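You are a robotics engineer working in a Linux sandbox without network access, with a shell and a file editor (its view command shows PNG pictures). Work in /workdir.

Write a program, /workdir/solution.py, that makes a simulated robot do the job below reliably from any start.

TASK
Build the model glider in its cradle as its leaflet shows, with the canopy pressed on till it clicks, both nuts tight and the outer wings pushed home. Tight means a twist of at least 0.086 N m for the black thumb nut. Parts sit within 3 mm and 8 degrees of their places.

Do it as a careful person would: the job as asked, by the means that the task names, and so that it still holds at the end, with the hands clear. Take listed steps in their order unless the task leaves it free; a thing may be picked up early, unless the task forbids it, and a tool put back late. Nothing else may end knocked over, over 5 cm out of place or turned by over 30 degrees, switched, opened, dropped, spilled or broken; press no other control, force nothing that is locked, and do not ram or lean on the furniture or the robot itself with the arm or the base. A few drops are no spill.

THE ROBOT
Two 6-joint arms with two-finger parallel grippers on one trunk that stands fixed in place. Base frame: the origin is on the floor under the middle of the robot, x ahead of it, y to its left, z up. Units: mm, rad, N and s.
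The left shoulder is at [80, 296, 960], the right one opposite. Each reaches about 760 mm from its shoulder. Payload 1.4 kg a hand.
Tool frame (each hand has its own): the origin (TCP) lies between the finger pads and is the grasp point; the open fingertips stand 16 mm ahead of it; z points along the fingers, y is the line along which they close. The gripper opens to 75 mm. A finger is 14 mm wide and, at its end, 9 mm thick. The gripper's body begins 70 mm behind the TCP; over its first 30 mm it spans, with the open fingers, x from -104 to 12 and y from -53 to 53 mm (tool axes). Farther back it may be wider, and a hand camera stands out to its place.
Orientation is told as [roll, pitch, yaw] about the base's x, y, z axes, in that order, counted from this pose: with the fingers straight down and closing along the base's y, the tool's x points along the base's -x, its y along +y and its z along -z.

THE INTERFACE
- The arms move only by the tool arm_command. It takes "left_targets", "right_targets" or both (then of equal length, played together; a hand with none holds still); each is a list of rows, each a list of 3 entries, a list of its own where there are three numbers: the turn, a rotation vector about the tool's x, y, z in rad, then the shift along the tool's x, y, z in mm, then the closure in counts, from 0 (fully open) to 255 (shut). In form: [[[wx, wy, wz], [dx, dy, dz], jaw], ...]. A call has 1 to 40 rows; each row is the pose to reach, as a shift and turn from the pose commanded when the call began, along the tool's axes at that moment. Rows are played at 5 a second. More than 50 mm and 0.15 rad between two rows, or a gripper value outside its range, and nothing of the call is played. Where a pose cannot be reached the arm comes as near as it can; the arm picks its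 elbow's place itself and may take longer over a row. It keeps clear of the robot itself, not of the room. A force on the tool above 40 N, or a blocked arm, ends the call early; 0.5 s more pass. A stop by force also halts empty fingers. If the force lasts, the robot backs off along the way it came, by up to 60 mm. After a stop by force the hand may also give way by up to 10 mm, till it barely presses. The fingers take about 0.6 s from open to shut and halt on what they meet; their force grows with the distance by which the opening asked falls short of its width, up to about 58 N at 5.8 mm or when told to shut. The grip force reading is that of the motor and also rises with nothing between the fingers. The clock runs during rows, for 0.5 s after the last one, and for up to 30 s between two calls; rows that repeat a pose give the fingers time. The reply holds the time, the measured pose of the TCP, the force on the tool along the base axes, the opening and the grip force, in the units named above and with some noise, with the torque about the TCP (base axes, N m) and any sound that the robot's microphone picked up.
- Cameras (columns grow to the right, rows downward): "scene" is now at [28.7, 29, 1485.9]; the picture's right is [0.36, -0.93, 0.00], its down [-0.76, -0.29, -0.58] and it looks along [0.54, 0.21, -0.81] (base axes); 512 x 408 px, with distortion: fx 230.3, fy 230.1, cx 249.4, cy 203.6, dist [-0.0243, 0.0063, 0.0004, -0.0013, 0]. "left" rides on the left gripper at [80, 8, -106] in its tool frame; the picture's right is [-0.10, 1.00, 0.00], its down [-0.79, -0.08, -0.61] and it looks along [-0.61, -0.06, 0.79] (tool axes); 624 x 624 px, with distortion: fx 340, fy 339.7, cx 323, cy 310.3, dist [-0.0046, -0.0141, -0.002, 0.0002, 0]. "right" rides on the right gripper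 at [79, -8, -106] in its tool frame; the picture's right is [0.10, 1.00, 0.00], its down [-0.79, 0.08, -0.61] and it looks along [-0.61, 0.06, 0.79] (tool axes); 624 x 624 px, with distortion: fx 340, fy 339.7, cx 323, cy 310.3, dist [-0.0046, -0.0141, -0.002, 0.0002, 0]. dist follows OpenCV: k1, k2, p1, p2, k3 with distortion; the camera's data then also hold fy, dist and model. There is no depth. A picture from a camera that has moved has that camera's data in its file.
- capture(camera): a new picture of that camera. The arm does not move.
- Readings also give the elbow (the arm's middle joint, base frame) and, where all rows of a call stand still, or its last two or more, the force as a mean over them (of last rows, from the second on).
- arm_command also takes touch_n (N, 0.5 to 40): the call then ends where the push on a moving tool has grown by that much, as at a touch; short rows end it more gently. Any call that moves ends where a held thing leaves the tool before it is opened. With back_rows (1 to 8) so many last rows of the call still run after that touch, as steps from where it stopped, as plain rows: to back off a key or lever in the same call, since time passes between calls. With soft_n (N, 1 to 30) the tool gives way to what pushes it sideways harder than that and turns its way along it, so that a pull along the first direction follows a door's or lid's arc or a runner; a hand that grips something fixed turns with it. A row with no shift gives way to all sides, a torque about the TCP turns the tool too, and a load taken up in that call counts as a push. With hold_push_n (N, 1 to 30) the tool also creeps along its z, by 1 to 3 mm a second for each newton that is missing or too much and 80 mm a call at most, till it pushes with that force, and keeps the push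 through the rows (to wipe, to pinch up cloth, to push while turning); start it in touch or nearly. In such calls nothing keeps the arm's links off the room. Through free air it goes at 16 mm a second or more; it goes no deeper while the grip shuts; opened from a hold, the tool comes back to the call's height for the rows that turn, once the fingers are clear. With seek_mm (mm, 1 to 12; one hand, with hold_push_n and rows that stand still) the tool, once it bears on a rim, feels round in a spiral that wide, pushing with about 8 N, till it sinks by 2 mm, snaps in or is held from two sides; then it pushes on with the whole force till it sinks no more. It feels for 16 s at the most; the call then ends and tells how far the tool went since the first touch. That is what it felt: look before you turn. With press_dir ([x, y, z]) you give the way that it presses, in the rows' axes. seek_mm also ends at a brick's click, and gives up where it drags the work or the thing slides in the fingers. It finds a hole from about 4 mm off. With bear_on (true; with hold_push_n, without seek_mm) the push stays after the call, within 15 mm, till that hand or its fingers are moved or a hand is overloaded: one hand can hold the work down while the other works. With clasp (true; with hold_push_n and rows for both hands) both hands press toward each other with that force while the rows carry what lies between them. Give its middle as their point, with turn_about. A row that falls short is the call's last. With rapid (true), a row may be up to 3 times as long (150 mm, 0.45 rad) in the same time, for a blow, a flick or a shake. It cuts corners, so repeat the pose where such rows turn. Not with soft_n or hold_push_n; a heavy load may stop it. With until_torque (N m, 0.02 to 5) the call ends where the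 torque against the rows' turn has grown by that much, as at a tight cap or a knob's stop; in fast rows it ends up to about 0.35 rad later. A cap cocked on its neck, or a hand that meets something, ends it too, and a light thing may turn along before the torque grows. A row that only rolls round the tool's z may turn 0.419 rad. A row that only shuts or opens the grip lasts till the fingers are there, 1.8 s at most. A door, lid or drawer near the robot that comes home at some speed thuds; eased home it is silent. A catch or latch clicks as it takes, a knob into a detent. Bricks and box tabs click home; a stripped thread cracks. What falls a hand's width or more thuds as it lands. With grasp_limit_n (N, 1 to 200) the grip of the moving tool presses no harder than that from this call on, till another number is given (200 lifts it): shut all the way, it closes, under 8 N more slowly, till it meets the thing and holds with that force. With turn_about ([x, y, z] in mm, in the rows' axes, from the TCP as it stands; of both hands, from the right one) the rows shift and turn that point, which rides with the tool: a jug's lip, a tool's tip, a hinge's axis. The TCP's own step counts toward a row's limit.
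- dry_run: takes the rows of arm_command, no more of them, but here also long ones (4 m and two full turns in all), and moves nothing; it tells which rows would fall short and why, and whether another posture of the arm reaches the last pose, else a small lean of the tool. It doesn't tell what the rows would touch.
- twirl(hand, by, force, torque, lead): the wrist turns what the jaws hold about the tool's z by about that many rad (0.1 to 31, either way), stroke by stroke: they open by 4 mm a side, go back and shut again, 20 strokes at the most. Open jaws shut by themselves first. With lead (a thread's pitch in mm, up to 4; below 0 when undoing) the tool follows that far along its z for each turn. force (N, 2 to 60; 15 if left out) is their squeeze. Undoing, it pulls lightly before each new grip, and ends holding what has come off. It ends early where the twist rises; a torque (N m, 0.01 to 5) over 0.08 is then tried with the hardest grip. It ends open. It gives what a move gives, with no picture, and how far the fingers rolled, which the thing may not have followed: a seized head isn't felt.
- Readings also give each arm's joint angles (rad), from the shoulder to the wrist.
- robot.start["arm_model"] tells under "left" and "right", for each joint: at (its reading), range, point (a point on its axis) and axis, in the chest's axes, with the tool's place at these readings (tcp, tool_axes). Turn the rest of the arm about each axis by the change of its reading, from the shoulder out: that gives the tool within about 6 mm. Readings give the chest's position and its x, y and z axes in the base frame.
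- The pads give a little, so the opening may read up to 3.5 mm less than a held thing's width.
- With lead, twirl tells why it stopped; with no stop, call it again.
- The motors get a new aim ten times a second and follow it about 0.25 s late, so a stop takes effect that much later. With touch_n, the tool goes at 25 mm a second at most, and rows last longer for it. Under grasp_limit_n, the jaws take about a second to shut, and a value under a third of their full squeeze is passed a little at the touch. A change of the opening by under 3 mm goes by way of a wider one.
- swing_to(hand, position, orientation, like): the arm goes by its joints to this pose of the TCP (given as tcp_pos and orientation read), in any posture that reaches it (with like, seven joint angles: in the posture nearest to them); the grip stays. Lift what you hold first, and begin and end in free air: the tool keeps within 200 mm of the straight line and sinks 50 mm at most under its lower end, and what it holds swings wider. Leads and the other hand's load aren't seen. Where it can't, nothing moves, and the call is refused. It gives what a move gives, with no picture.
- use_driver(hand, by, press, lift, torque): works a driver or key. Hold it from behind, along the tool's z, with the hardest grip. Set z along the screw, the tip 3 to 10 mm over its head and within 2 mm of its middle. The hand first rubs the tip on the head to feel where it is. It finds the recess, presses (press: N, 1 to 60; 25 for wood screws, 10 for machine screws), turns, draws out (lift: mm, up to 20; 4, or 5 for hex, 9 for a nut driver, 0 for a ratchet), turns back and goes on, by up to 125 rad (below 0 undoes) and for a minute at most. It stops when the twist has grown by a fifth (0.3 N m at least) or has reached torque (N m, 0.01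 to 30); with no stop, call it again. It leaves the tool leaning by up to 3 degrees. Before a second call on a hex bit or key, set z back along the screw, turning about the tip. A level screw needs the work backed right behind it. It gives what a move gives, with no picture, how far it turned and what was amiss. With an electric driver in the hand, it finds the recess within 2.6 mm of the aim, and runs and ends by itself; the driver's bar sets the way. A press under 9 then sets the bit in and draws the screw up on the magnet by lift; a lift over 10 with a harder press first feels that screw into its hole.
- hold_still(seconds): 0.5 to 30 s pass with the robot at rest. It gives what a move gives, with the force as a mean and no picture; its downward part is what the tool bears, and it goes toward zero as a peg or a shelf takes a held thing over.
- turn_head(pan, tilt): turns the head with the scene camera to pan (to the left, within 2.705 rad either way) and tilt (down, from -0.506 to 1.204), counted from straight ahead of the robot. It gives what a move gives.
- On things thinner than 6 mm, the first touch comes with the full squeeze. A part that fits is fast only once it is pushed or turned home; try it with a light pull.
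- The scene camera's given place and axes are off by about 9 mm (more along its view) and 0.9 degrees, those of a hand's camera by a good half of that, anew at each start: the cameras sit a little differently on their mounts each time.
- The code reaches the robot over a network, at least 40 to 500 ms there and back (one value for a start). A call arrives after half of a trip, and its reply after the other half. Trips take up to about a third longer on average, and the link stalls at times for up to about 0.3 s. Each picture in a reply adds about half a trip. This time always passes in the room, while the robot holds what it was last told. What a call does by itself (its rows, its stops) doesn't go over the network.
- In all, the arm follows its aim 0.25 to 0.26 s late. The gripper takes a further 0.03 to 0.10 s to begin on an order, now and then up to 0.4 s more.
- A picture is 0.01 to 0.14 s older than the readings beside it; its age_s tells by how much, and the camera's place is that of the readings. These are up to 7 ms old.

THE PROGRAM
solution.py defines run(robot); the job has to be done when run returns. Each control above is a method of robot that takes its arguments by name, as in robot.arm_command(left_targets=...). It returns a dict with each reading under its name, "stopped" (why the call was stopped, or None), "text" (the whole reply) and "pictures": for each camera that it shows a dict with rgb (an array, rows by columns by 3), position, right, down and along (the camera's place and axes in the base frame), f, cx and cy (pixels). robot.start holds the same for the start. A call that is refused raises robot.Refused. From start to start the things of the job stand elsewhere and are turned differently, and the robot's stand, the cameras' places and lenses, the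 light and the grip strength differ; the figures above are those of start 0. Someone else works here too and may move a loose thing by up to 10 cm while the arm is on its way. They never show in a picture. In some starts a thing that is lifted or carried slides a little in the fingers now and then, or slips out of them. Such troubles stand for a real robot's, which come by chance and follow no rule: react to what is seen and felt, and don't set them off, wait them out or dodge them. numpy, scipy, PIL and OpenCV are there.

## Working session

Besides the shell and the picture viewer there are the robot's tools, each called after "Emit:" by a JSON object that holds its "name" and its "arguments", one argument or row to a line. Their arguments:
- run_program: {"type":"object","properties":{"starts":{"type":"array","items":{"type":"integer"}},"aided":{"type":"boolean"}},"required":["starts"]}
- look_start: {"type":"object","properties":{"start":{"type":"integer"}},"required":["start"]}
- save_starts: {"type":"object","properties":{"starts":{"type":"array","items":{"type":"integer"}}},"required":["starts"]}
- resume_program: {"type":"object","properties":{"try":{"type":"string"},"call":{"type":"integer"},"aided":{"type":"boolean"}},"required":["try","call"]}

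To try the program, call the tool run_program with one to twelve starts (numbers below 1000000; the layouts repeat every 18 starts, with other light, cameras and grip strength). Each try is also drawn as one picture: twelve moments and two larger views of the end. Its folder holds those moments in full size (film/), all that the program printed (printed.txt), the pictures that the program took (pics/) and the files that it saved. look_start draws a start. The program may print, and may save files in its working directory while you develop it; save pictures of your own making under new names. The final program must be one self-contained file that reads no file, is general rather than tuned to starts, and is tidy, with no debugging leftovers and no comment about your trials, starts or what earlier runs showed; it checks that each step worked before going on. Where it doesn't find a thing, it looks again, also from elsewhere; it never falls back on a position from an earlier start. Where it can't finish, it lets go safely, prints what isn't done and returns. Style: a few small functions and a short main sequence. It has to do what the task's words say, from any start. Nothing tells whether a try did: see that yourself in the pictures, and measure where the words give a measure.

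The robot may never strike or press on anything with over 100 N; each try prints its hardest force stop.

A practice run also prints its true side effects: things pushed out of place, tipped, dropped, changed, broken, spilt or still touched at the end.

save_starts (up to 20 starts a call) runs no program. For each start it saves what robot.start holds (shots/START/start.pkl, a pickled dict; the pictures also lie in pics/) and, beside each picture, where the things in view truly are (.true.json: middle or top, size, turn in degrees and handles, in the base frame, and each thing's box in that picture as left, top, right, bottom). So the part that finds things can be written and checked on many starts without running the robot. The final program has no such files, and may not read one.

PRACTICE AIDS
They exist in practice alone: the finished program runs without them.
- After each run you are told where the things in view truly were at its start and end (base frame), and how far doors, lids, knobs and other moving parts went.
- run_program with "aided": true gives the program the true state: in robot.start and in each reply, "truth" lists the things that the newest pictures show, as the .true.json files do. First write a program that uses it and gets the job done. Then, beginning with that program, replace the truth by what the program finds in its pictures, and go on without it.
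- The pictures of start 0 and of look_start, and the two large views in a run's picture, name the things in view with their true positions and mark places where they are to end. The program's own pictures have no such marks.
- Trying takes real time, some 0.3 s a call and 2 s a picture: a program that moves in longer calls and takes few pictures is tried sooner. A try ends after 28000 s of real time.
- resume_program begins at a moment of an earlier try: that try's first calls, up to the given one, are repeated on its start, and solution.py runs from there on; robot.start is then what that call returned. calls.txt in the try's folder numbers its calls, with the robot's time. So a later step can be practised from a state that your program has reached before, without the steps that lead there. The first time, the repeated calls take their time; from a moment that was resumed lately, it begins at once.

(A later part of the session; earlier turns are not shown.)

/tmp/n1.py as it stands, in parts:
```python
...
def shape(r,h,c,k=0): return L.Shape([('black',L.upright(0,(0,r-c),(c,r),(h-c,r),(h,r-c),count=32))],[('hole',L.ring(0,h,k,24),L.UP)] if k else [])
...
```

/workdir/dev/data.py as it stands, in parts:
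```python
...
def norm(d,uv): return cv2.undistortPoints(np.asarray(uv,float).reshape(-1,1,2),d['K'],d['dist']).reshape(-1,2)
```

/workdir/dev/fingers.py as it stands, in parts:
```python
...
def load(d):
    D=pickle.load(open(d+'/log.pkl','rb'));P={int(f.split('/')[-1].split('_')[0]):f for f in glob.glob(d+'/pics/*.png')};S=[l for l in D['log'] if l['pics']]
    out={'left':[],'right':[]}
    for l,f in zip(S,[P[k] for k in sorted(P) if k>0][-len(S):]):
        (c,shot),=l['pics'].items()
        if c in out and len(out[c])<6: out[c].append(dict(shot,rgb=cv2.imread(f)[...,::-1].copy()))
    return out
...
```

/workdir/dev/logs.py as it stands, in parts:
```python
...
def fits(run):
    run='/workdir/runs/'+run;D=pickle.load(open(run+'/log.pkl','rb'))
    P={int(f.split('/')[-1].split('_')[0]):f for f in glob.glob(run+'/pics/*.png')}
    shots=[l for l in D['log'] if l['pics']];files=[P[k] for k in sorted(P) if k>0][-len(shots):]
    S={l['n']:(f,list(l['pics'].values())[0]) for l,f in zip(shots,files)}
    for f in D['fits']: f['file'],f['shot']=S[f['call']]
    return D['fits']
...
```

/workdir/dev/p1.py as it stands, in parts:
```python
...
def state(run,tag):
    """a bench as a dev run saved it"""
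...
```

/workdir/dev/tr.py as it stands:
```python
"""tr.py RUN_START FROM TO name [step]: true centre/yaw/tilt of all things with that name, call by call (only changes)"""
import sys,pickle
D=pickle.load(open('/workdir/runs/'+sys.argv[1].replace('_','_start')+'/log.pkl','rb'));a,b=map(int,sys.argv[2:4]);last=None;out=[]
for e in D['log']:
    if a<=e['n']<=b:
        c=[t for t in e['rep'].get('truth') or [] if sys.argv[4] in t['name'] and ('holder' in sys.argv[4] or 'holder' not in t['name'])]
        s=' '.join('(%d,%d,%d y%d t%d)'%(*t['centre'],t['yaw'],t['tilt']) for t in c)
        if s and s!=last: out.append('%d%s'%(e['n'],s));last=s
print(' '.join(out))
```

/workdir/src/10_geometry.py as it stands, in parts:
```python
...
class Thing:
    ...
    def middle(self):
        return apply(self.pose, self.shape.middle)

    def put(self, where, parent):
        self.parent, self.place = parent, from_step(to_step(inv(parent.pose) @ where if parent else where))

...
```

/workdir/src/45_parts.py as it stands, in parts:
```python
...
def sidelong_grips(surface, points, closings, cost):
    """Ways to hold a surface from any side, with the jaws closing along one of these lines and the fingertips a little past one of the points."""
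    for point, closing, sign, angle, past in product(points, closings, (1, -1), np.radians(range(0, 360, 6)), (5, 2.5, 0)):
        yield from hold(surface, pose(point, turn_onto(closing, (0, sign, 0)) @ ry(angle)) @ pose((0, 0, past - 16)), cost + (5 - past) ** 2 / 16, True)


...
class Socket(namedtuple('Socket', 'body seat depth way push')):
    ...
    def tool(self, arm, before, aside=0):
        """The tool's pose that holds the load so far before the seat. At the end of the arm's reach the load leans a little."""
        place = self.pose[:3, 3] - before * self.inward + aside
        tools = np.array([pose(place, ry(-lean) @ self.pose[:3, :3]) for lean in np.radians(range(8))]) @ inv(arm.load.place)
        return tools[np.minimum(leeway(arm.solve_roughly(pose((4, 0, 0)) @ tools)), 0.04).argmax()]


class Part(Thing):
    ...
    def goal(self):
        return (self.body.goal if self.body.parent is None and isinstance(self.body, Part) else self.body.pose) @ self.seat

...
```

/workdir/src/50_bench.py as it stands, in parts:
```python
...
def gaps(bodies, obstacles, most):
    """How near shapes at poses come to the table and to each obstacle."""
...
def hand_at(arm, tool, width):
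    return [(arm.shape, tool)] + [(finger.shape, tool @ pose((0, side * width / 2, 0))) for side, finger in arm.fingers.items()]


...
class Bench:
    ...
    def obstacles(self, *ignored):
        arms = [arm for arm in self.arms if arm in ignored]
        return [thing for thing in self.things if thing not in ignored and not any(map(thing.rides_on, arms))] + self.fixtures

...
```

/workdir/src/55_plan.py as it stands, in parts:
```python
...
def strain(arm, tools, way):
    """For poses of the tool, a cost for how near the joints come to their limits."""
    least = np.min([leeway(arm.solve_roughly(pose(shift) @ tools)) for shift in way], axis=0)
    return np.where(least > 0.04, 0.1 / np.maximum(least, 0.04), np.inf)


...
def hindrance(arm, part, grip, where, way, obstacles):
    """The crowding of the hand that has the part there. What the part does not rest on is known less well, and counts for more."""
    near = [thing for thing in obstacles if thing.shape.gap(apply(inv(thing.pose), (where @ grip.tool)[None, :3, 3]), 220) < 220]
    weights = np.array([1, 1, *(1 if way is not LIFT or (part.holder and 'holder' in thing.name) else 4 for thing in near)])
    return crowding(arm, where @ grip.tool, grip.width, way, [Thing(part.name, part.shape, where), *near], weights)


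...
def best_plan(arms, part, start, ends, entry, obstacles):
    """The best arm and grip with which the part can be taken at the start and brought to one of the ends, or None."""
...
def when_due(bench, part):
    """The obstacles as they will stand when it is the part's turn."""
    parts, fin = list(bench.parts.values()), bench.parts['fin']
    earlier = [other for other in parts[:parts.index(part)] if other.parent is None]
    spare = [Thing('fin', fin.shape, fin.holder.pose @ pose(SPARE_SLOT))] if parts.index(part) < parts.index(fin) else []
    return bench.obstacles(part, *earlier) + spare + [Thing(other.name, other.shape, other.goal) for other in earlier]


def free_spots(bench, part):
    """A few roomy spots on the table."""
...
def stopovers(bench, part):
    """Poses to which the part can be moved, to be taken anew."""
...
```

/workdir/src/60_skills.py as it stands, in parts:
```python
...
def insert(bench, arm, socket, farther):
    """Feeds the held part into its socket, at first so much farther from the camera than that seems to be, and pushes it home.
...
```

```bash
cd /workdir; export OMP_NUM_THREADS=1; python3 dev/fits.py 330 032_173:35:pod 032_173:69:pod 032_164:1044:"tail nut" 032_164:1045-1050:"tail nut" 032_165:251-256:canopy 032_164:263:weight 032_166:252:weight 032_165:1624:"green wing"; awk '$1>=1045 && $1<=1060' runs/032_start164/notes.txt | grep "nut" | cut -c1-130
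```

```text
1045 FIT tail nut q0.19 at [633.1 -61.0 807.4] [0.2 -0.1 0.1] moved [0.1 -0.2 0.4] [0.1 0.0 -0.0]
1045 SEATED? tail nut 0.00 [0.0 0.0 -0.0 0.0 0.0 0.0] !!
1047 FIT tail nut q0.44 at [631.7 -59.6 804.3] [0.4 -0.2 0.3] moved [0.1 -0.2 -2.9] [0.0 0.0 0.0]
1047 SEATED? tail nut 0.00 [-0.0 0.0 -0.0 0.0 0.0 0.0] !!
1049 FIT tail nut q0.29 at [632.0 -60.9 807.2] [0.4 -0.2 0.1] moved [0.0 -0.1 0.2] [0.1 0.0 -0.0]
1049 SEATED? tail nut 0.00 [0.0 0.0 -0.0 0.0 0.0 0.0] !!
1051 FIT tail nut q0.30 at [632.5 -62.1 808.0] [0.2 -0.0 0.1] moved [0.0 0.0 0.6] [-0.0 -0.0 0.0]
1051 SEATED? tail nut 0.00 [0.0 0.0 -0.0 0.0 0.0 0.0] !!
1051 FIT tail nut q0.36 at [633.4 -63.3 813.1] [2.9 -0.8 0.1] moved [0.8 -1.4 0.1] [2.7 -0.8 -0.1]
1053 FIT tail nut q0.85 at [619.7 183.2 745.0] [0.3 -1.2 94.2] moved [0.0 0.0 0.0] [0.0 0.0 0.0]
1055 FIT tail nut q0.87 at [619.8 180.1 745.4] [2.6 2.3 157.2] moved [0.0 0.0 0.0] [0.0 0.0 0.0]
1057 FIT tail nut q0.79 at [626.8 183.9 739.9] [-0.0 0.0 172.6] moved [0.0 0.0 0.0] [0.0 0.0 0.0]
1060 FIT tail nut q0.72 at [610.1 -449.3 740.1] [-0.0 -0.0 15.9] moved [0.0 0.0 0.0] [0.0 0.0 0.0]
```

View /tmp/m1.png

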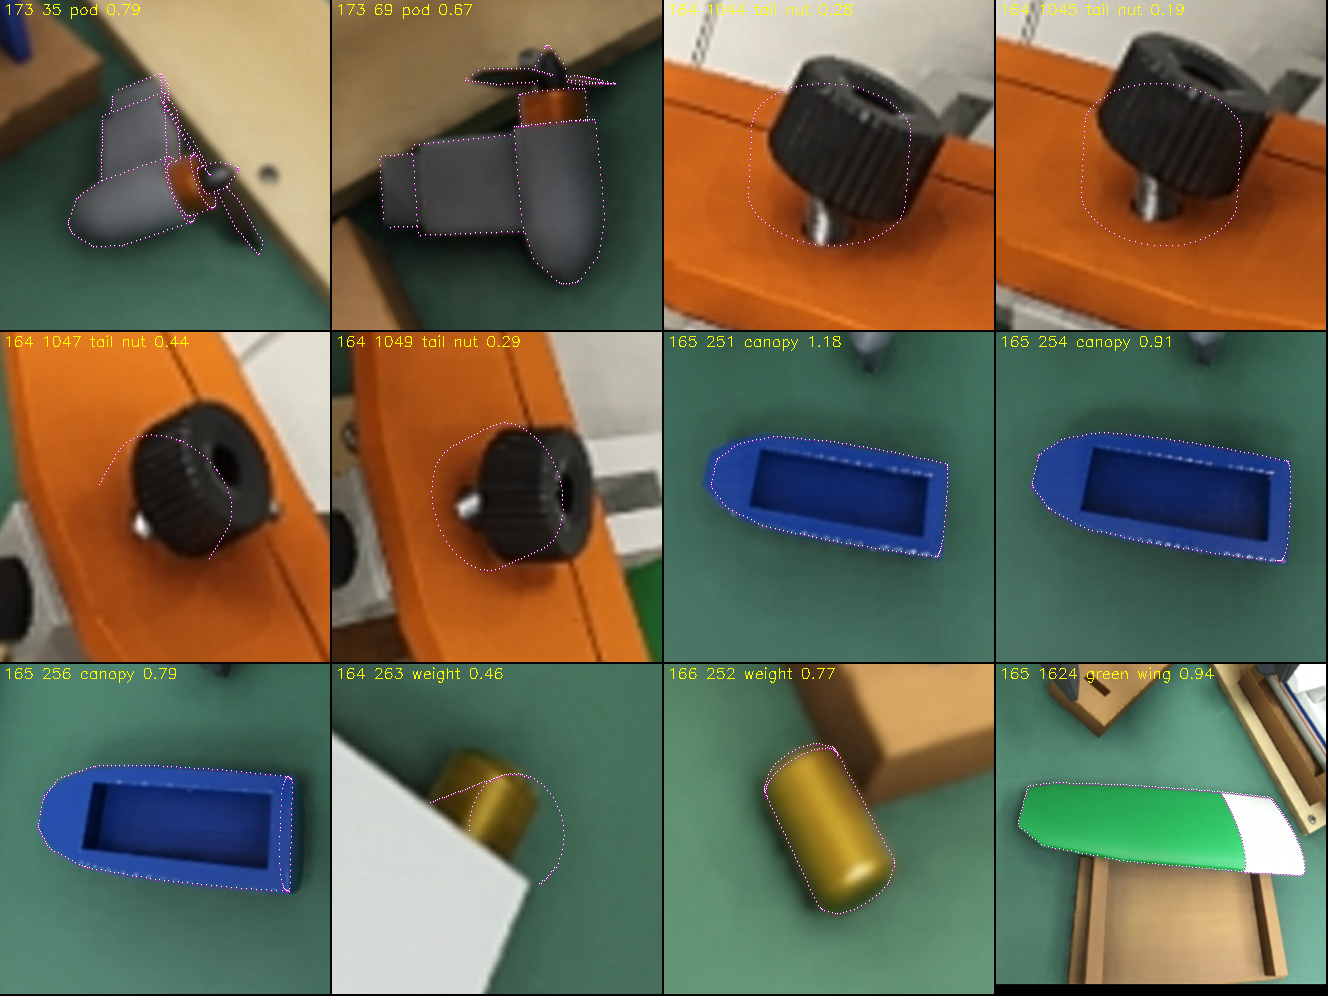

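```bash
cd /workdir; export OMP_NUM_THREADS=1; python3 dev/tr.py 032_173 0 40 pod | cut -c1-150 | head -20; python3 - <<'E'
import pickle,numpy as np
D=pickle.load(open('/workdir/runs/032_start173/log.pkl','rb'))
for l in D['log'][:36]:
    r=l['rep'];h='left' if any('left' in str(k) or v=='left' for k,v in l['kw'].items() if not isinstance(v,list) or 'targets' in k) else 'right'
    x=[t for t in r['text'].split('\n') if 'heard' in t]
    if l['name']!='capture': print(l['n'],l['name'][:5],h[0],'%.0f'%r['time'],np.round(r[h+'_tcp_pos']).astype(int),np.round(r[h+'_elbow']).astype(int),x)
E
awk '$1>=1005 && $1<=1040' runs/032_start164/notes.txt | grep "PECK\|PLAN\|shut\|open" | cut -c1-110; grep -h "PLAN tail nut" runs/032_start164/notes.txt
```

```text
1(426,87,769 y-52 t0) 8(521,36,754 y-135 t82)
1 swing l 3 [266  65 979] [ 123  240 1214] []
2 swing r 4 [ 333 -206  978] [ 139 -276 1216] []
3 arm_c r 8 [ 234 -521 1030] [  74 -316 1225] []
4 arm_c l 12 [442   8 959] [ 224  171 1144] []
6 arm_c l 21 [413 121 898] [  93  292 1224] []
8 arm_c l 27 [334  29 903] [  73  286 1223] []
10 arm_c l 31 [437 121 906] [ 182  284 1204] []
12 arm_c l 37 [496 130 903] [ 271  266 1139] []
14 arm_c l 41 [336 -74 901] [ 147  106 1138] []
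16 arm_c l 46 [350  34 915] [  84  265 1222] []
18 arm_c l 60 [ 235  520 1032] [  72  315 1224] []
19 arm_c r 64 [442 -23 944] [ 217 -187 1160] []
21 arm_c r 71 [ 404 -135  883] [  88 -292 1226] []
23 arm_c r 78 [342 -26 893] [  82 -270 1222] []
25 arm_c r 82 [ 442 -136  899] [ 183 -290 1202] []
27 arm_c r 88 [352 -52 897] [  82 -267 1223] []
29 arm_c r 92 [ 482 -145  896] [ 253 -276 1158] []
31 arm_c r 101 [ 442 -198  940] [ 195 -258 1194] []
33 arm_c r 119 [ 234 -518 1033] [  70 -311 1225] []
34 arm_c l 123 [441 127 969] [ 168  252 1204] []
36 arm_c l 136 [477 312 966] [ 240  305 1168] []
1014 shut 17.8 l z754.4 err [-0.3 0.1 -1.1] rot [-0.0 -0.1 -0.2] lag [1.4 0.1 -0.4] F [-1 -1 1] T [0.01 0.02 -
1024 PECK tail nut [-0.7 -2.1 -0.0] st 0 left 7.1  !!
1026 PECK tail nut [0.4 -2.0 -0.0] st 0 left 5.0  !!
1028 PECK tail nut [2.2 1.3 0.0] st 0 left 2.2  !!
1030 PECK tail nut [2.7 0.7 -0.0] st 1 left 2.1  !!
1032 PECK tail nut [0.3 -2.4 -0.0] st 2 left 2.0  !!
1034 PECK tail nut [-0.3 -1.5 -0.0] st 3 left 2.7  !!
1036 PECK tail nut [-0.5 0.4 0.0] st 4 left 1.4  !!
1038 open l z825.4  lag [2.0 0.6 2.7] F [0 0 0] T [0.00 0.00 -0.03] dj [2 6 -22 14 -1 -1] w27.6
1004 PLAN tail nut left 5.6 [-12 3 16 -7 -49 -14]  !!
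```

```bash
cd /workdir; export OMP_NUM_THREADS=1; cat > dev/cases.py <<'E'
"""the benches of run 032 with fallen parts"""
import sys; sys.path.insert(0,'/workdir/dev')
import p1,logs,numpy as np
L=p1.L
def case(run,name,at):
    f=[f for f in logs.fits(run) if f['name']==name and f['at']<=at and f['q']>0.5][-1]
    B=p1.state(run,'surveyed');B.stand_place=B.parts['fin'].holder.pose
    for t in B.things:
        if t.name in f['scene']: t.place=t.anchor=f['scene'][t.name];t.parent=None
    for q in B.parts.values():
        if q.name!=name and q.place is not None and np.linalg.norm((q.pose-q.goal)[:3,3])<9: q.put(q.pose,q.body)
    p=B.parts[name];p.parent=None;p.rest=p.place=f['pose'];return B,p
PODS=[('032_162',888),('032_163',989),('032_167',885),('032_168',783),('032_169',1450),('032_171',760),('032_171',786),('032_173',35),('031_158',2000)]
E
cat > /tmp/a1.py <<'E'
import sys; sys.path.insert(0,'/workdir/dev')
from cases import *
from collections import Counter
for run,at in PODS[:8]:
    B,p=case(run,'pod',at);obs=B.obstacles(p);start=p.lying
    surf=np.vstack([p.shape.points,p.shape.skin])
    kinds=dict(body=([(-1,0,48.75)],L.SLANTS,.5),full=([(0,0,29)],[L.UP],.5),pyl=([(0,0,20),(0,0,26)],[(1,0,0)],.5))
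    near=sorted((round(float(L.gaps([(p.shape,start)],[o],60)[1])),o.name) for o in obs)[:3]
    print(run,at,p.middle.round(),'z->',start[:3,2].round(1),near)
    for k,h in kinds.items():
        G=[g for g in L.sidelong_grips(surf,*h) if start[2]@g.tool[:,2]<-0.35];n0=len(G)
        G=[g for g in G if L.gaps(L.hand_at(B.arms[0],start@g.tool,g.width+L.ROOM),[],1)[0]>0.8];n1=len(G)
        R=[(a,g) for a in B.arms for g in G if L.strain(a,start@g.tool,L.LIFT)<np.inf];C=Counter();ok=[]
        for a,g in R:
            h_=L.hindrance(a,p,g,start,L.LIFT,obs)
            if h_<np.inf: ok.append(h_)
            else:
                d=L.gaps(L.hand_at(a,start@g.tool,g.width+8),[p,*obs],10);C[['table','self',*[o.name for o in obs]][d.argmin()] if d.min()<.8 else 'way']+=1
        print('   ',k,n0,n1,len(R),'ok',len(ok),np.round(sorted(ok)[:1],1),dict(C))
E
python3 /tmp/a1.py
```

```text
Traceback (most recent call last):
  File "/tmp/a1.py", line 5, in <module>
    B,p=case(run,'pod',at);obs=B.obstacles(p);start=p.lying
        ~~~~^^^^^^^^^^^^^^
  File "/workdir/dev/cases.py", line 6, in case
    f=[f for f in logs.fits(run) if f['name']==name and f['at']<=at and f['q']>0.5][-1]
                  ~~~~~~~~~^^^^^
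  File "/workdir/dev/logs.py", line 7, in fits
    run='/workdir/runs/'+run;D=pickle.load(open(run+'/log.pkl','rb'))
                                           ~~~~^^^^^^^^^^^^^^^^^^^^^
FileNotFoundError: [Errno 2] No such file or directory: '/workdir/runs/032_162/log.pkl'
```

```bash
cd /workdir; export OMP_NUM_THREADS=1; awk '$1>=758 && $1<=830' runs/032_start171/notes.txt | grep "FIT pod\|shut\|TROUB\|poise\|>>" | cut -c1-150 | head -40; python3 dev/tr.py 032_171 758 830 pod; python3 dev/fits.py 330 032_171:762-770:pod 032_171:788-797:pod 032_171:812-825:pod 032_173:69-78:pod
```

```text
760 FIT pod q0.29 at [480.1 120.6 740.1] [-0.1 0.0 -45.5] moved [5.0 -3.2 0.1] [-0.1 0.0 -0.1]
760 FIT pod q0.90 at [473.9 74.8 747.4] [-82.9 -9.7 -40.3] moved [0.0 0.0 0.0] [0.0 0.0 0.0]
760 TROUBLE pod the pod lies elsewhere !!
762 FIT pod q0.79 at [475.1 76.6 745.8] [-82.7 -10.6 -41.7] moved [1.3 1.7 -1.7] [-0.2 -1.5 -0.5]
764 poise l z784.0 err [-0.7 0.8 0.5] rot [-0.0 -0.1 -0.3] lag [-1.6 -1.1 -5.2] F [-0 0 -0] T [0.01 0.00 -0.02] dj [-3 13 -2 -3 2 9] w55.7
765 FIT pod q0.79 at [473.6 74.7 745.7] [-83.1 -8.5 -41.0] moved [-0.9 -2.2 -2.1] [0.1 0.3 -0.8]
767 poise l z765.5 err [-1.5 2.8 -0.6] rot [0.3 -0.0 -0.1] lag [-1.0 -3.0 -4.0] F [-2 0 1] T [0.01 -0.01 -0.01] dj [-5 14 -7 -2 -3 7] w51.0
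768 poise l z766.2 err [0.9 0.7 0.2] rot [0.3 -0.0 -0.1] lag [-2.3 -2.8 -4.4] F [-1 0 1] T [0.03 0.01 -0.01] dj [-4 8 5 -10 -7 8] w51.0
769 poise l z766.0 err [1.8 0.3 -0.1] rot [-0.0 -0.2 -0.0] lag [-3.9 -2.9 -4.3] F [3 -2 -0] T [0.03 0.01 -0.02] dj [-6 6 9 -7 -5 9] w51.0
770 poise l z764.7 err [-1.2 0.3 -1.4] rot [0.1 0.2 -0.0] lag [-2.3 -3.1 -2.9] F [2 0 3] T [0.08 -0.09 0.03] dj [-5 6 4 -7 -7 9] w50.9
771 shut 25.3 l z766.8 err [-2.5 -1.9 0.8] rot [-0.4 0.5 0.1] lag [-1.0 -1.0 -5.1] F [-1 0 1] T [-0.06 0.02 -0.04] dj [-4 10 2 -10 3 3] w20.1
771 TROUBLE pod the fingers missed the pod !!
777 FIT pod q0.88 at [481.3 70.8 747.5] [-81.3 -15.9 -33.0] moved [0.0 0.0 0.0] [0.0 0.0 0.0]
780 FIT pod q0.93 at [483.8 71.4 742.3] [-82.5 -16.0 -35.5] moved [3.3 0.5 -5.6] [-1.2 -1.3 -2.0]
786 FIT pod q0.78 at [483.0 70.0 744.3] [-81.7 -15.0 -33.5] moved [-1.2 -1.4 2.3] [1.1 1.7 1.0]
788 FIT pod q0.82 at [480.5 68.9 745.1] [-81.4 -14.5 -33.8] moved [-2.2 -1.2 -2.5] [0.3 0.5 -0.5]
790 poise l z780.8 err [0.2 1.6 0.9] rot [0.2 -0.4 -0.4] lag [-2.6 -1.8 -5.5] F [-0 -0 0] T [-0.01 0.02 -0.02] dj [-4 14 -0 -3 0 12] w46.0
791 FIT pod q0.78 at [480.6 68.7 745.6] [-81.9 -15.1 -33.8] moved [-0.1 -0.0 -2.3] [-0.4 0.2 0.3]
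793 poise l z763.2 err [1.1 2.3 0.5] rot [0.2 -0.5 -0.1] lag [-3.6 -2.4 -4.9] F [-2 0 3] T [0.07 0.01 -0.04] dj [-6 12 -0 -0 -2 11] w42.0
794 poise l z763.5 err [-1.0 1.4 0.9] rot [0.4 0.3 -0.1] lag [-2.3 -3.1 -5.6] F [0 1 3] T [0.08 0.00 0.01] dj [-5 14 3 -14 -5 12] w42.0
795 poise l z763.5 err [-0.9 1.4 0.9] rot [0.4 0.1 -0.0] lag [-1.8 -4.0 -6.3] F [-2 2 3] T [0.08 -0.02 0.04] dj [-6 17 2 -19 -8 14] w42.0
796 poise l z763.5 err [-0.9 1.2 0.9] rot [0.4 0.3 0.2] lag [-1.2 -4.8 -6.9] F [-1 2 3] T [0.14 -0.04 0.03] dj [-5 19 4 -28 -13 12] w42.0
797 shut 25.8 l z765.5 err [1.3 -1.5 2.8] rot [-0.7 -0.3 0.1] lag [-3.4 -2.2 -8.9] F [-1 1 2] T [-0.02 0.05 0.03] dj [-7 21 2 -11 2 8] w20.7
797 TROUBLE pod the fingers missed the pod !!
803 FIT pod q0.95 at [486.3 67.7 746.8] [-80.4 -18.5 -30.1] moved [0.0 0.0 0.0] [0.0 0.0 0.0]
806 FIT pod q0.90 at [489.6 69.0 742.6] [-79.4 -19.5 -30.6] moved [3.0 1.3 -3.8] [0.7 -1.1 0.5]
810 FIT pod q1.00 at [491.4 69.9 743.5] [-81.3 -21.4 -34.3] moved [2.4 0.9 0.1] [-2.3 -3.2 -2.0]
812 FIT pod q0.80 at [488.0 67.0 743.9] [-80.8 -19.5 -30.7] moved [-3.8 -2.9 0.4] [0.9 3.3 1.6]
814 poise l z784.6 err [1.0 2.5 0.9] rot [0.1 -0.3 -0.2] lag [-2.0 -3.3 -3.5] F [1 -2 0] T [0.01 0.01 -0.02] dj [-6 10 -3 -1 -5 9] w55.3
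815 poise l z782.9 err [-0.4 1.2 -0.8] rot [0.2 -0.2 -0.3] lag [-1.3 -3.7 -2.4] F [1 -1 0] T [-0.02 0.01 -0.04] dj [-5 16 -18 8 -8 12] w55.3
816 FIT pod q0.77 at [487.7 64.6 744.9] [-81.2 -20.4 -30.9] moved [-0.5 -2.3 1.3] [0.3 2.7 0.3]
818 poise l z764.8 err [-0.5 1.7 -2.3] rot [0.5 0.2 -0.2] lag [-1.4 -2.1 -2.2] F [1 1 0] T [0.04 -0.02 -0.02] dj [-2 -3 16 -14 -8 5] w51.1
819 poise l z763.8 err [-0.5 0.8 -3.3] rot [0.1 0.3 -0.1] lag [-1.1 -2.4 0.4] F [0 -1 2] T [0.06 -0.02 -0.03] dj [-3 -12 24 -17 -6 7] w51.1
820 poise l z764.8 err [-2.3 0.9 -2.3] rot [0.1 0.1 0.1] lag [0.9 -3.1 1.7] F [-2 2 0] T [-0.02 0.03 -0.02] dj [-3 4 -15 6 -8 4] w51.1
821 poise l z770.2 err [1.2 0.8 3.1] rot [-0.2 -0.3 0.1] lag [-1.3 -3.5 -2.4] F [-4 1 1] T [0.03 -0.01 0.02] dj [-6 9 -7 0 -5 6] w51.1
822 shut 24.8 l z771.1 err [1.0 -0.2 4.0] rot [-0.1 -0.4 0.1] lag [-1.1 -2.5 -3.3] F [2 0 2] T [0.01 -0.01 -0.03] dj [-3 12 -8 1 -8 4] w21.4
825 FIT pod q0.16 at [487.3 63.5 775.8] [-81.0 -19.8 -30.8] moved [-0.2 0.2 -0.5] [0.5 0.3 -0.0]
825 FIT pod q0.17 at [485.0 64.2 774.6] [-80.1 -18.2 -31.3] moved [-1.9 0.7 -1.2] [1.8 0.9 -1.0]
825 FIT pod q0.10 at [481.2 64.1 780.9] [-85.2 -6.0 -24.5] moved [1.0 -0.7 4.0] [-5.0 1.3 0.4]
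825 FIT pod q0.13 at [497.2 61.2 784.7] [-83.9 -37.3 -35.5] moved [2.4 -0.5 2.8] [-2.7 -0.9 0.7]
758(480,94,754 y174 t82) 771(482,91,754 y-170 t77) 772(483,91,754 y-177 t82) 797(487,87,754 y-164 t77) 798(486,88,754 y-173 t82) 822(487,85,755 y-175 t86) 823(512,67,778 y133 t134) 824(514,66,797 y142 t133) 826(496,100,768 y-153 t165) 827(497,100,768 y-153 t165)
```

View /tmp/m1.png

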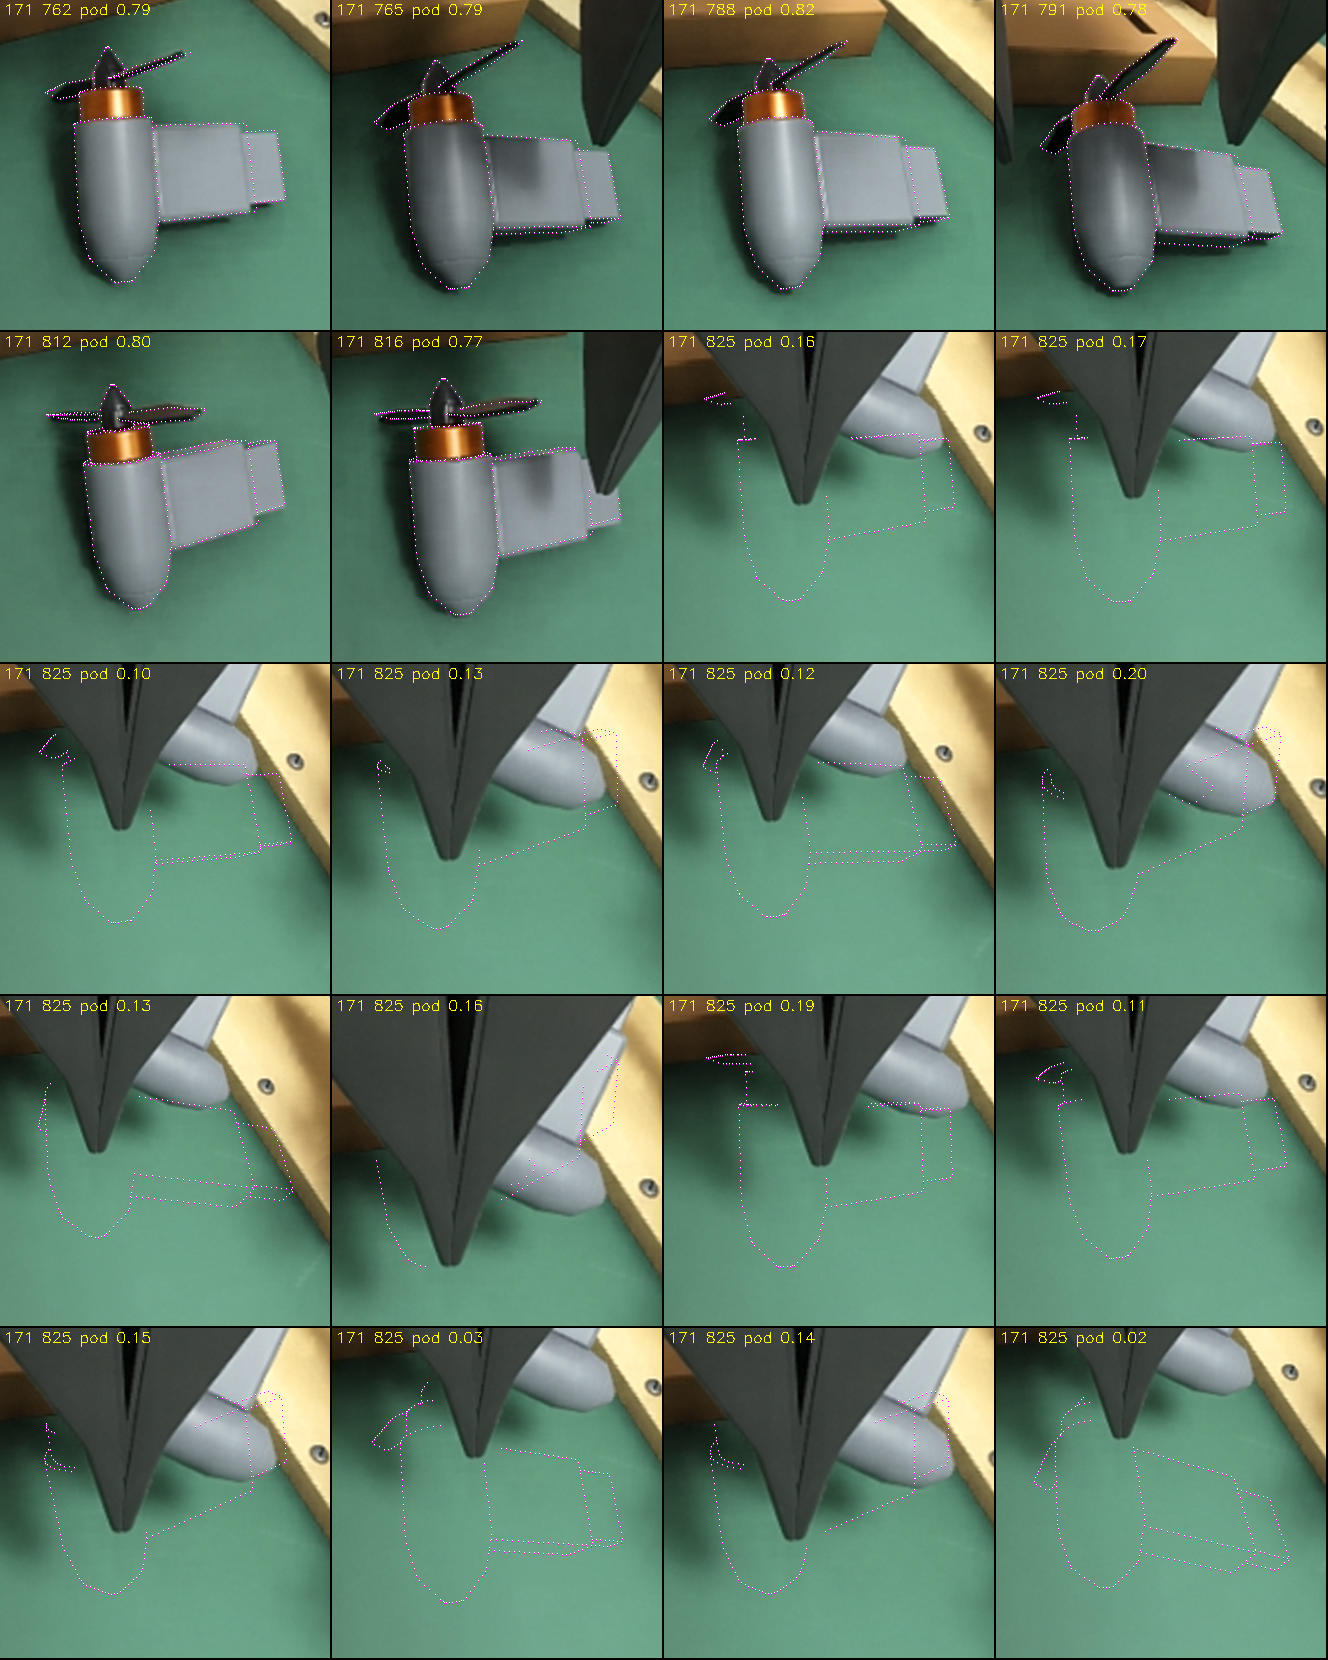

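```bash
cd /workdir; export OMP_NUM_THREADS=1; sed -i "s/logs.fits(run) if/logs.fits(run.replace('_','_start')) if/" dev/cases.py; python3 /tmp/a1.py
```

```text
032_162 888 [469. 338. 751.] z-> [-1.  -0.1  0.1] [(16, 'green wing'), (36, "green wing's holder"), (60, 'battery')]
    body 479 86 66 ok 24 [0.9] {'self': 34, 'green wing': 8}
    full 138 27 27 ok 25 [0.9] {'wing centre': 2}
    pyl 179 0 0 ok 0 [] {}
032_163 989 [508. 220. 750.] z-> [-1.  -0.2  0.2] [(17, 'green wing'), (18, "green wing's holder"), (60, 'battery')]
    body 479 63 63 ok 29 [0.9] {'self': 21, 'canopy': 7, 'fuselage': 2, 'wing centre': 3, 'battery': 1}
    full 138 11 11 ok 7 [1.1] {'self': 1, 'wing centre': 3}
    pyl 179 0 0 ok 0 [] {}
032_167 885 [478. 220. 747.] z-> [0.3 1.  0.1] [(19, 'wing centre'), (22, "green wing's holder"), (26, "fin's holder")]
    body 479 10 2 ok 2 [1.2] {}
    full 144 0 0 ok 0 [] {}
    pyl 179 0 0 ok 0 [] {}
032_168 783 [419. 247. 750.] z-> [-1.  -0.1  0.2] [(15, "green wing's holder"), (16, 'green wing'), (22, "fin's holder")]
    body 474 74 74 ok 27 [0.9] {'self': 24, 'canopy': 20, 'fuselage': 1, 'battery': 2}
    full 138 9 9 ok 6 [1.2] {'wing centre': 3}
    pyl 179 0 0 ok 0 [] {}
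032_169 1450 [ 519. -140.  749.] z-> [-0.9 -0.3  0.1] [(3, "wing centre's holder"), (4, "tailplane's holder"), (59, "fuselage's holder")]
    body 477 34 34 ok 10 [1.1] {'wing centre': 7, 'self': 16, "fuselage's holder": 1}
    full 138 7 0 ok 0 [] {}
    pyl 179 0 0 ok 0 [] {}
032_171 760 [485. 101. 754.] z-> [0.3 0.9 0.2] [(10, "fin's holder"), (19, 'wing centre'), (23, 'cradle')]
    body 480 157 21 ok 11 [0.9] {'self': 7, 'green wing': 3}
    full 138 60 38 ok 0 [] {'green wing': 5, 'wing centre': 33}
    pyl 179 9 9 ok 0 [] {'wing centre': 7, 'self': 2}
032_171 786 [491.  97. 750.] z-> [0.2 1.  0.1] [(12, "fin's holder"), (17, 'wing centre'), (23, 'cradle')]
    body 477 70 6 ok 3 [1.3] {'green wing': 1, 'self': 2}
    full 138 16 7 ok 0 [] {'wing centre': 7}
    pyl 179 0 0 ok 0 [] {}
032_173 35 [525.  43. 753.] z-> [-0.8  0.5  0.2] [(-1, "fin's holder"), (2, 'cradle'), (14, 'fin')]
    body 486 155 176 ok 84 [0.8] {'canopy': 9, 'self': 64, 'cradle': 14, 'wing centre': 5}
    full 138 52 6 ok 0 [] {'wing centre': 2, 'cradle': 1, 'self': 3}
    pyl 179 7 2 ok 0 [] {"fin's holder": 2}
```

```bash
cd /workdir; export OMP_NUM_THREADS=1; cat > /tmp/a2.py <<'E'
import sys; sys.path.insert(0,'/workdir/dev')
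from cases import *
from collections import Counter
for run,at in PODS[:8]:
    B,p=case(run,'pod',at);obs=B.obstacles(p);later=L.when_due(B,p)
    S=L.stopovers(B,p);goal=p.goal
    print(run,at,'goal',goal[:3,3].round(),'spots',[s[:2].round().tolist() for s in L.free_spots(B,p)])
    o=[]
    for s in S:
        f=L.best_plan(B.arms,p,p.lying,s[None],L.LIFT,obs);g=L.best_plan(B.arms,p,s,goal@p.seatings,p.entry,later)
        o.append(('%.1f/w%.0f'%(f.cost,f.grip.width) if f else '-')+':'+('%.1f'%g.cost if g else '-'))
    print('  ',' '.join(o))
    G=[g for g in p.grips if g.sidelong and goal[2]@g.tool[:,2]<-.35 and S and S[0][2]@g.tool[:,2]<-.35 and L.gaps(L.hand_at(B.arms[0],S[0]@g.tool,g.width+8),[],1)[0]>.8]
    print('   both-ends grips',len(G),'reach at goal',[sum(L.strain(a,goal@g.tool,p.entry)<np.inf for g in G) for a in B.arms],'free at goal',sum(L.hindrance(B.arms[0],p,g,goal,p.entry,later)<np.inf for g in G))
E
python3 /tmp/a2.py
```

```text
032_162 888 goal [525. 117. 805.] spots [[465.0, 237.0], [404.0, 437.0], [485.0, 337.0]]
   3.1/w25:- 3.1/w25:- 3.2/w25:- 3.6/w28:- 4.0/w26:- 5.1/w58:- 3.4/w58:- 3.4/w58:- 3.1/w25:- 3.1/w25:- 3.3/w58:- 3.2/w27:- 3.3/w58:- 3.5/w58:- 3.4/w58:- 3.4/w58:- 3.1/w25:- 3.1/w25:- 3.3/w25:- 3.3/w27:- 3.3/w58:- 3.6/w58:- 3.4/w58:- 3.5/w58:-
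   both-ends grips 146 reach at goal [np.int64(0), np.int64(11)] free at goal 61
032_163 989 goal [570.  82. 805.] spots [[436.0, 364.0], [514.0, 222.0], [475.0, 303.0]]
   3.4/w25:- 3.4/w27:- 3.5/w25:- 3.4/w27:- 3.6/w27:- 3.8/w28:- 4.0/w28:- 3.8/w28:- 3.4/w25:- 3.4/w27:- 3.5/w25:- 3.9/w28:- 4.1/w25:- 4.3/w26:- 4.6/w58:- 4.5/w58:- 3.4/w25:- 3.4/w27:- 3.5/w25:- 3.5/w27:- 3.7/w25:- 3.8/w28:- 3.8/w27:- 3.8/w28:-
   both-ends grips 140 reach at goal [np.int64(0), np.int64(14)] free at goal 56
032_167 885 goal [503.  79. 803.] spots [[404.0, 419.0], [484.0, 199.0], [484.0, 279.0]]
   4.6/w25:- 4.7/w25:- 4.8/w25:- 4.6/w25:- 4.8/w25:- -:- -:- -:- 4.6/w25:- 4.6/w25:- 5.0/w25:- 7.5/w25:- -:- -:- -:- -:- 4.6/w25:- 4.5/w25:- 5.1/w25:- 4.9/w25:- -:- -:- 4.9/w25:- -:-
   both-ends grips 136 reach at goal [np.int64(0), np.int64(16)] free at goal 55
032_168 783 goal [493. 115. 803.] spots [[417.0, 297.0], [399.0, 377.0], [440.0, 436.0]]
   3.4/w25:- 3.4/w27:- 3.4/w25:- 3.5/w27:- 3.6/w25:- 4.4/w24:- 4.3/w24:- 4.1/w24:- 3.4/w25:- 3.4/w27:- 3.5/w25:- 3.4/w27:- 3.6/w27:- 4.0/w28:- 4.1/w28:- 4.0/w28:- 3.4/w25:- 3.4/w25:- 3.6/w25:- 3.4/w27:- 3.9/w27:- 4.0/w28:- 4.2/w24:- 4.0/w28:-
   both-ends grips 118 reach at goal [np.int64(0), np.int64(14)] free at goal 44
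032_169 1450 goal [541.  39. 805.] spots [[400.0, 380.0], [601.0, 240.0], [601.0, 320.0]]
   -:- -:- -:- -:- -:- -:- -:- -:- -:- -:- -:- -:- -:- -:- -:- -:- -:- -:- -:- -:- -:- -:- -:- -:-
   both-ends grips 152 reach at goal [np.int64(0), np.int64(17)] free at goal 66
032_171 760 goal [495. -11. 802.] spots [[456.0, 209.0], [396.0, 309.0], [456.0, 129.0]]
   3.0/w25:- 3.0/w25:3.6 3.0/w25:- 5.9/w27:- 3.3/w25:- -:- 4.9/w25:- -:- 3.0/w25:- 3.1/w25:- 3.0/w25:- 3.5/w25:3.3 3.1/w25:- -:4.9 4.4/w25:- -:- 3.0/w25:3.4 3.1/w25:- 3.0/w25:- -:- 3.3/w25:- -:- -:- -:-
   both-ends grips 113 reach at goal [np.int64(0), np.int64(14)] free at goal 41
032_171 786 goal [495. -11. 802.] spots [[456.0, 209.0], [396.0, 309.0], [456.0, 129.0]]
   3.3/w25:- 3.4/w25:3.6 3.4/w25:- -:- 3.6/w25:- -:- 5.2/w25:- -:- 3.4/w25:- 3.4/w25:- 3.4/w25:- 3.8/w25:3.3 3.5/w25:- -:4.9 4.7/w25:- -:- 3.4/w25:3.4 3.4/w25:- 3.4/w25:- -:- 3.6/w25:- -:- -:- -:-
   both-ends grips 113 reach at goal [np.int64(0), np.int64(14)] free at goal 41
032_173 35 goal [490. -15. 804.] spots [[451.0, 105.0], [372.0, 346.0], [472.0, 345.0]]
   3.0/w25:6.3 3.1/w25:- 3.0/w29:2.7 3.3/w29:- 3.0/w29:2.7 3.3/w31:- 3.0/w26:- 3.1/w26:- 3.0/w29:2.8 3.0/w29:2.7 3.1/w29:2.9 3.0/w25:2.7 3.1/w26:- 3.1/w26:3.6 3.8/w26:- 3.1/w26:- 3.0/w29:2.7 3.0/w25:2.7 3.0/w29:2.7 3.1/w25:2.8 3.1/w26:- 3.3/w26:3.9 3.7/w26:- 3.1/w26:-
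   both-ends grips 124 reach at goal [np.int64(16), np.int64(0)] free at goal 60
```

```bash
cd /workdir; export OMP_NUM_THREADS=1; python3 - <<'E'
import pickle,numpy as np
D=pickle.load(open('/workdir/runs/032_start164/log.pkl','rb'))
for l in D['log']:
    if 1014<=l['n']<=1046 and l['pics']:
        T=l['rep'].get('truth') or []
        print(l['n'],[(np.round(t['centre'],1).tolist(),{k:v for k,v in t.items() if 'tilt' in k}) for t in T if 'nut' in t['name'] and t['centre'][0]>560],[np.round(t['centre'],1).tolist() for t in T if t['name']=='white fuselage'])
E
grep -h "not on its stud" runs/0{28,29,30,31,32}_*/notes.txt -l;  python3 dev/fits.py 330 032_164:1022:"tail nut" 032_164:1028:"tail nut" 032_164:1036:"tail nut"; grep -h "nut" runs/030_*/notes.txt | grep "TROUBLE\|STOPPED" | cut -c1-80 | sort -k2 | uniq -c -f1 | head
```

```text
1017 [] [[519.0, -70.0, 797.0]]
1020 [([640.0, -76.0, 855.0], {'tilt': 1})] [[519.0, -70.0, 797.0]]
1024 [([639.0, -75.0, 826.0], {'tilt': 1})] [[519.0, -70.0, 797.0]]
1026 [([640.0, -75.0, 824.0], {'tilt': 7})] [[519.0, -70.0, 797.0]]
1028 [([642.0, -71.0, 821.0], {'tilt': 11})] [[519.0, -70.0, 797.0]]
1030 [([642.0, -71.0, 821.0], {'tilt': 14})] [[519.0, -70.0, 797.0]]
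1032 [([640.0, -75.0, 820.0], {'tilt': 17})] [[519.0, -70.0, 797.0]]
1034 [([639.0, -73.0, 820.0], {'tilt': 22})] [[519.0, -70.0, 797.0]]
1036 [([638.0, -71.0, 819.0], {'tilt': 23})] [[519.0, -70.0, 797.0]]
1044 [([639.0, -72.0, 819.0], {'tilt': 24})] [[519.0, -70.0, 797.0]]
1045 [([639.0, -72.0, 819.0], {'tilt': 24})] [[519.0, -70.0, 797.0]]
runs/030_start142/notes.txt
runs/032_start164/notes.txt
      1 1228 STOPPED neither arm can bring the tail nut to its seat !!
      7 1053 TROUBLE tail nut neither arm can bring the tail nut to its seat !!
      1 989 TROUBLE tail nut the fingers missed the tail nut !!
      2 710 TROUBLE tail nut the tail nut is not where it was !!
      3 380 TROUBLE wing nut the fingers missed the wing nut !!
      1 386 TROUBLE wing nut the wing nut is not on its stud !!
      1 114 TROUBLE wing nut the wing nut lies elsewhere !!
```

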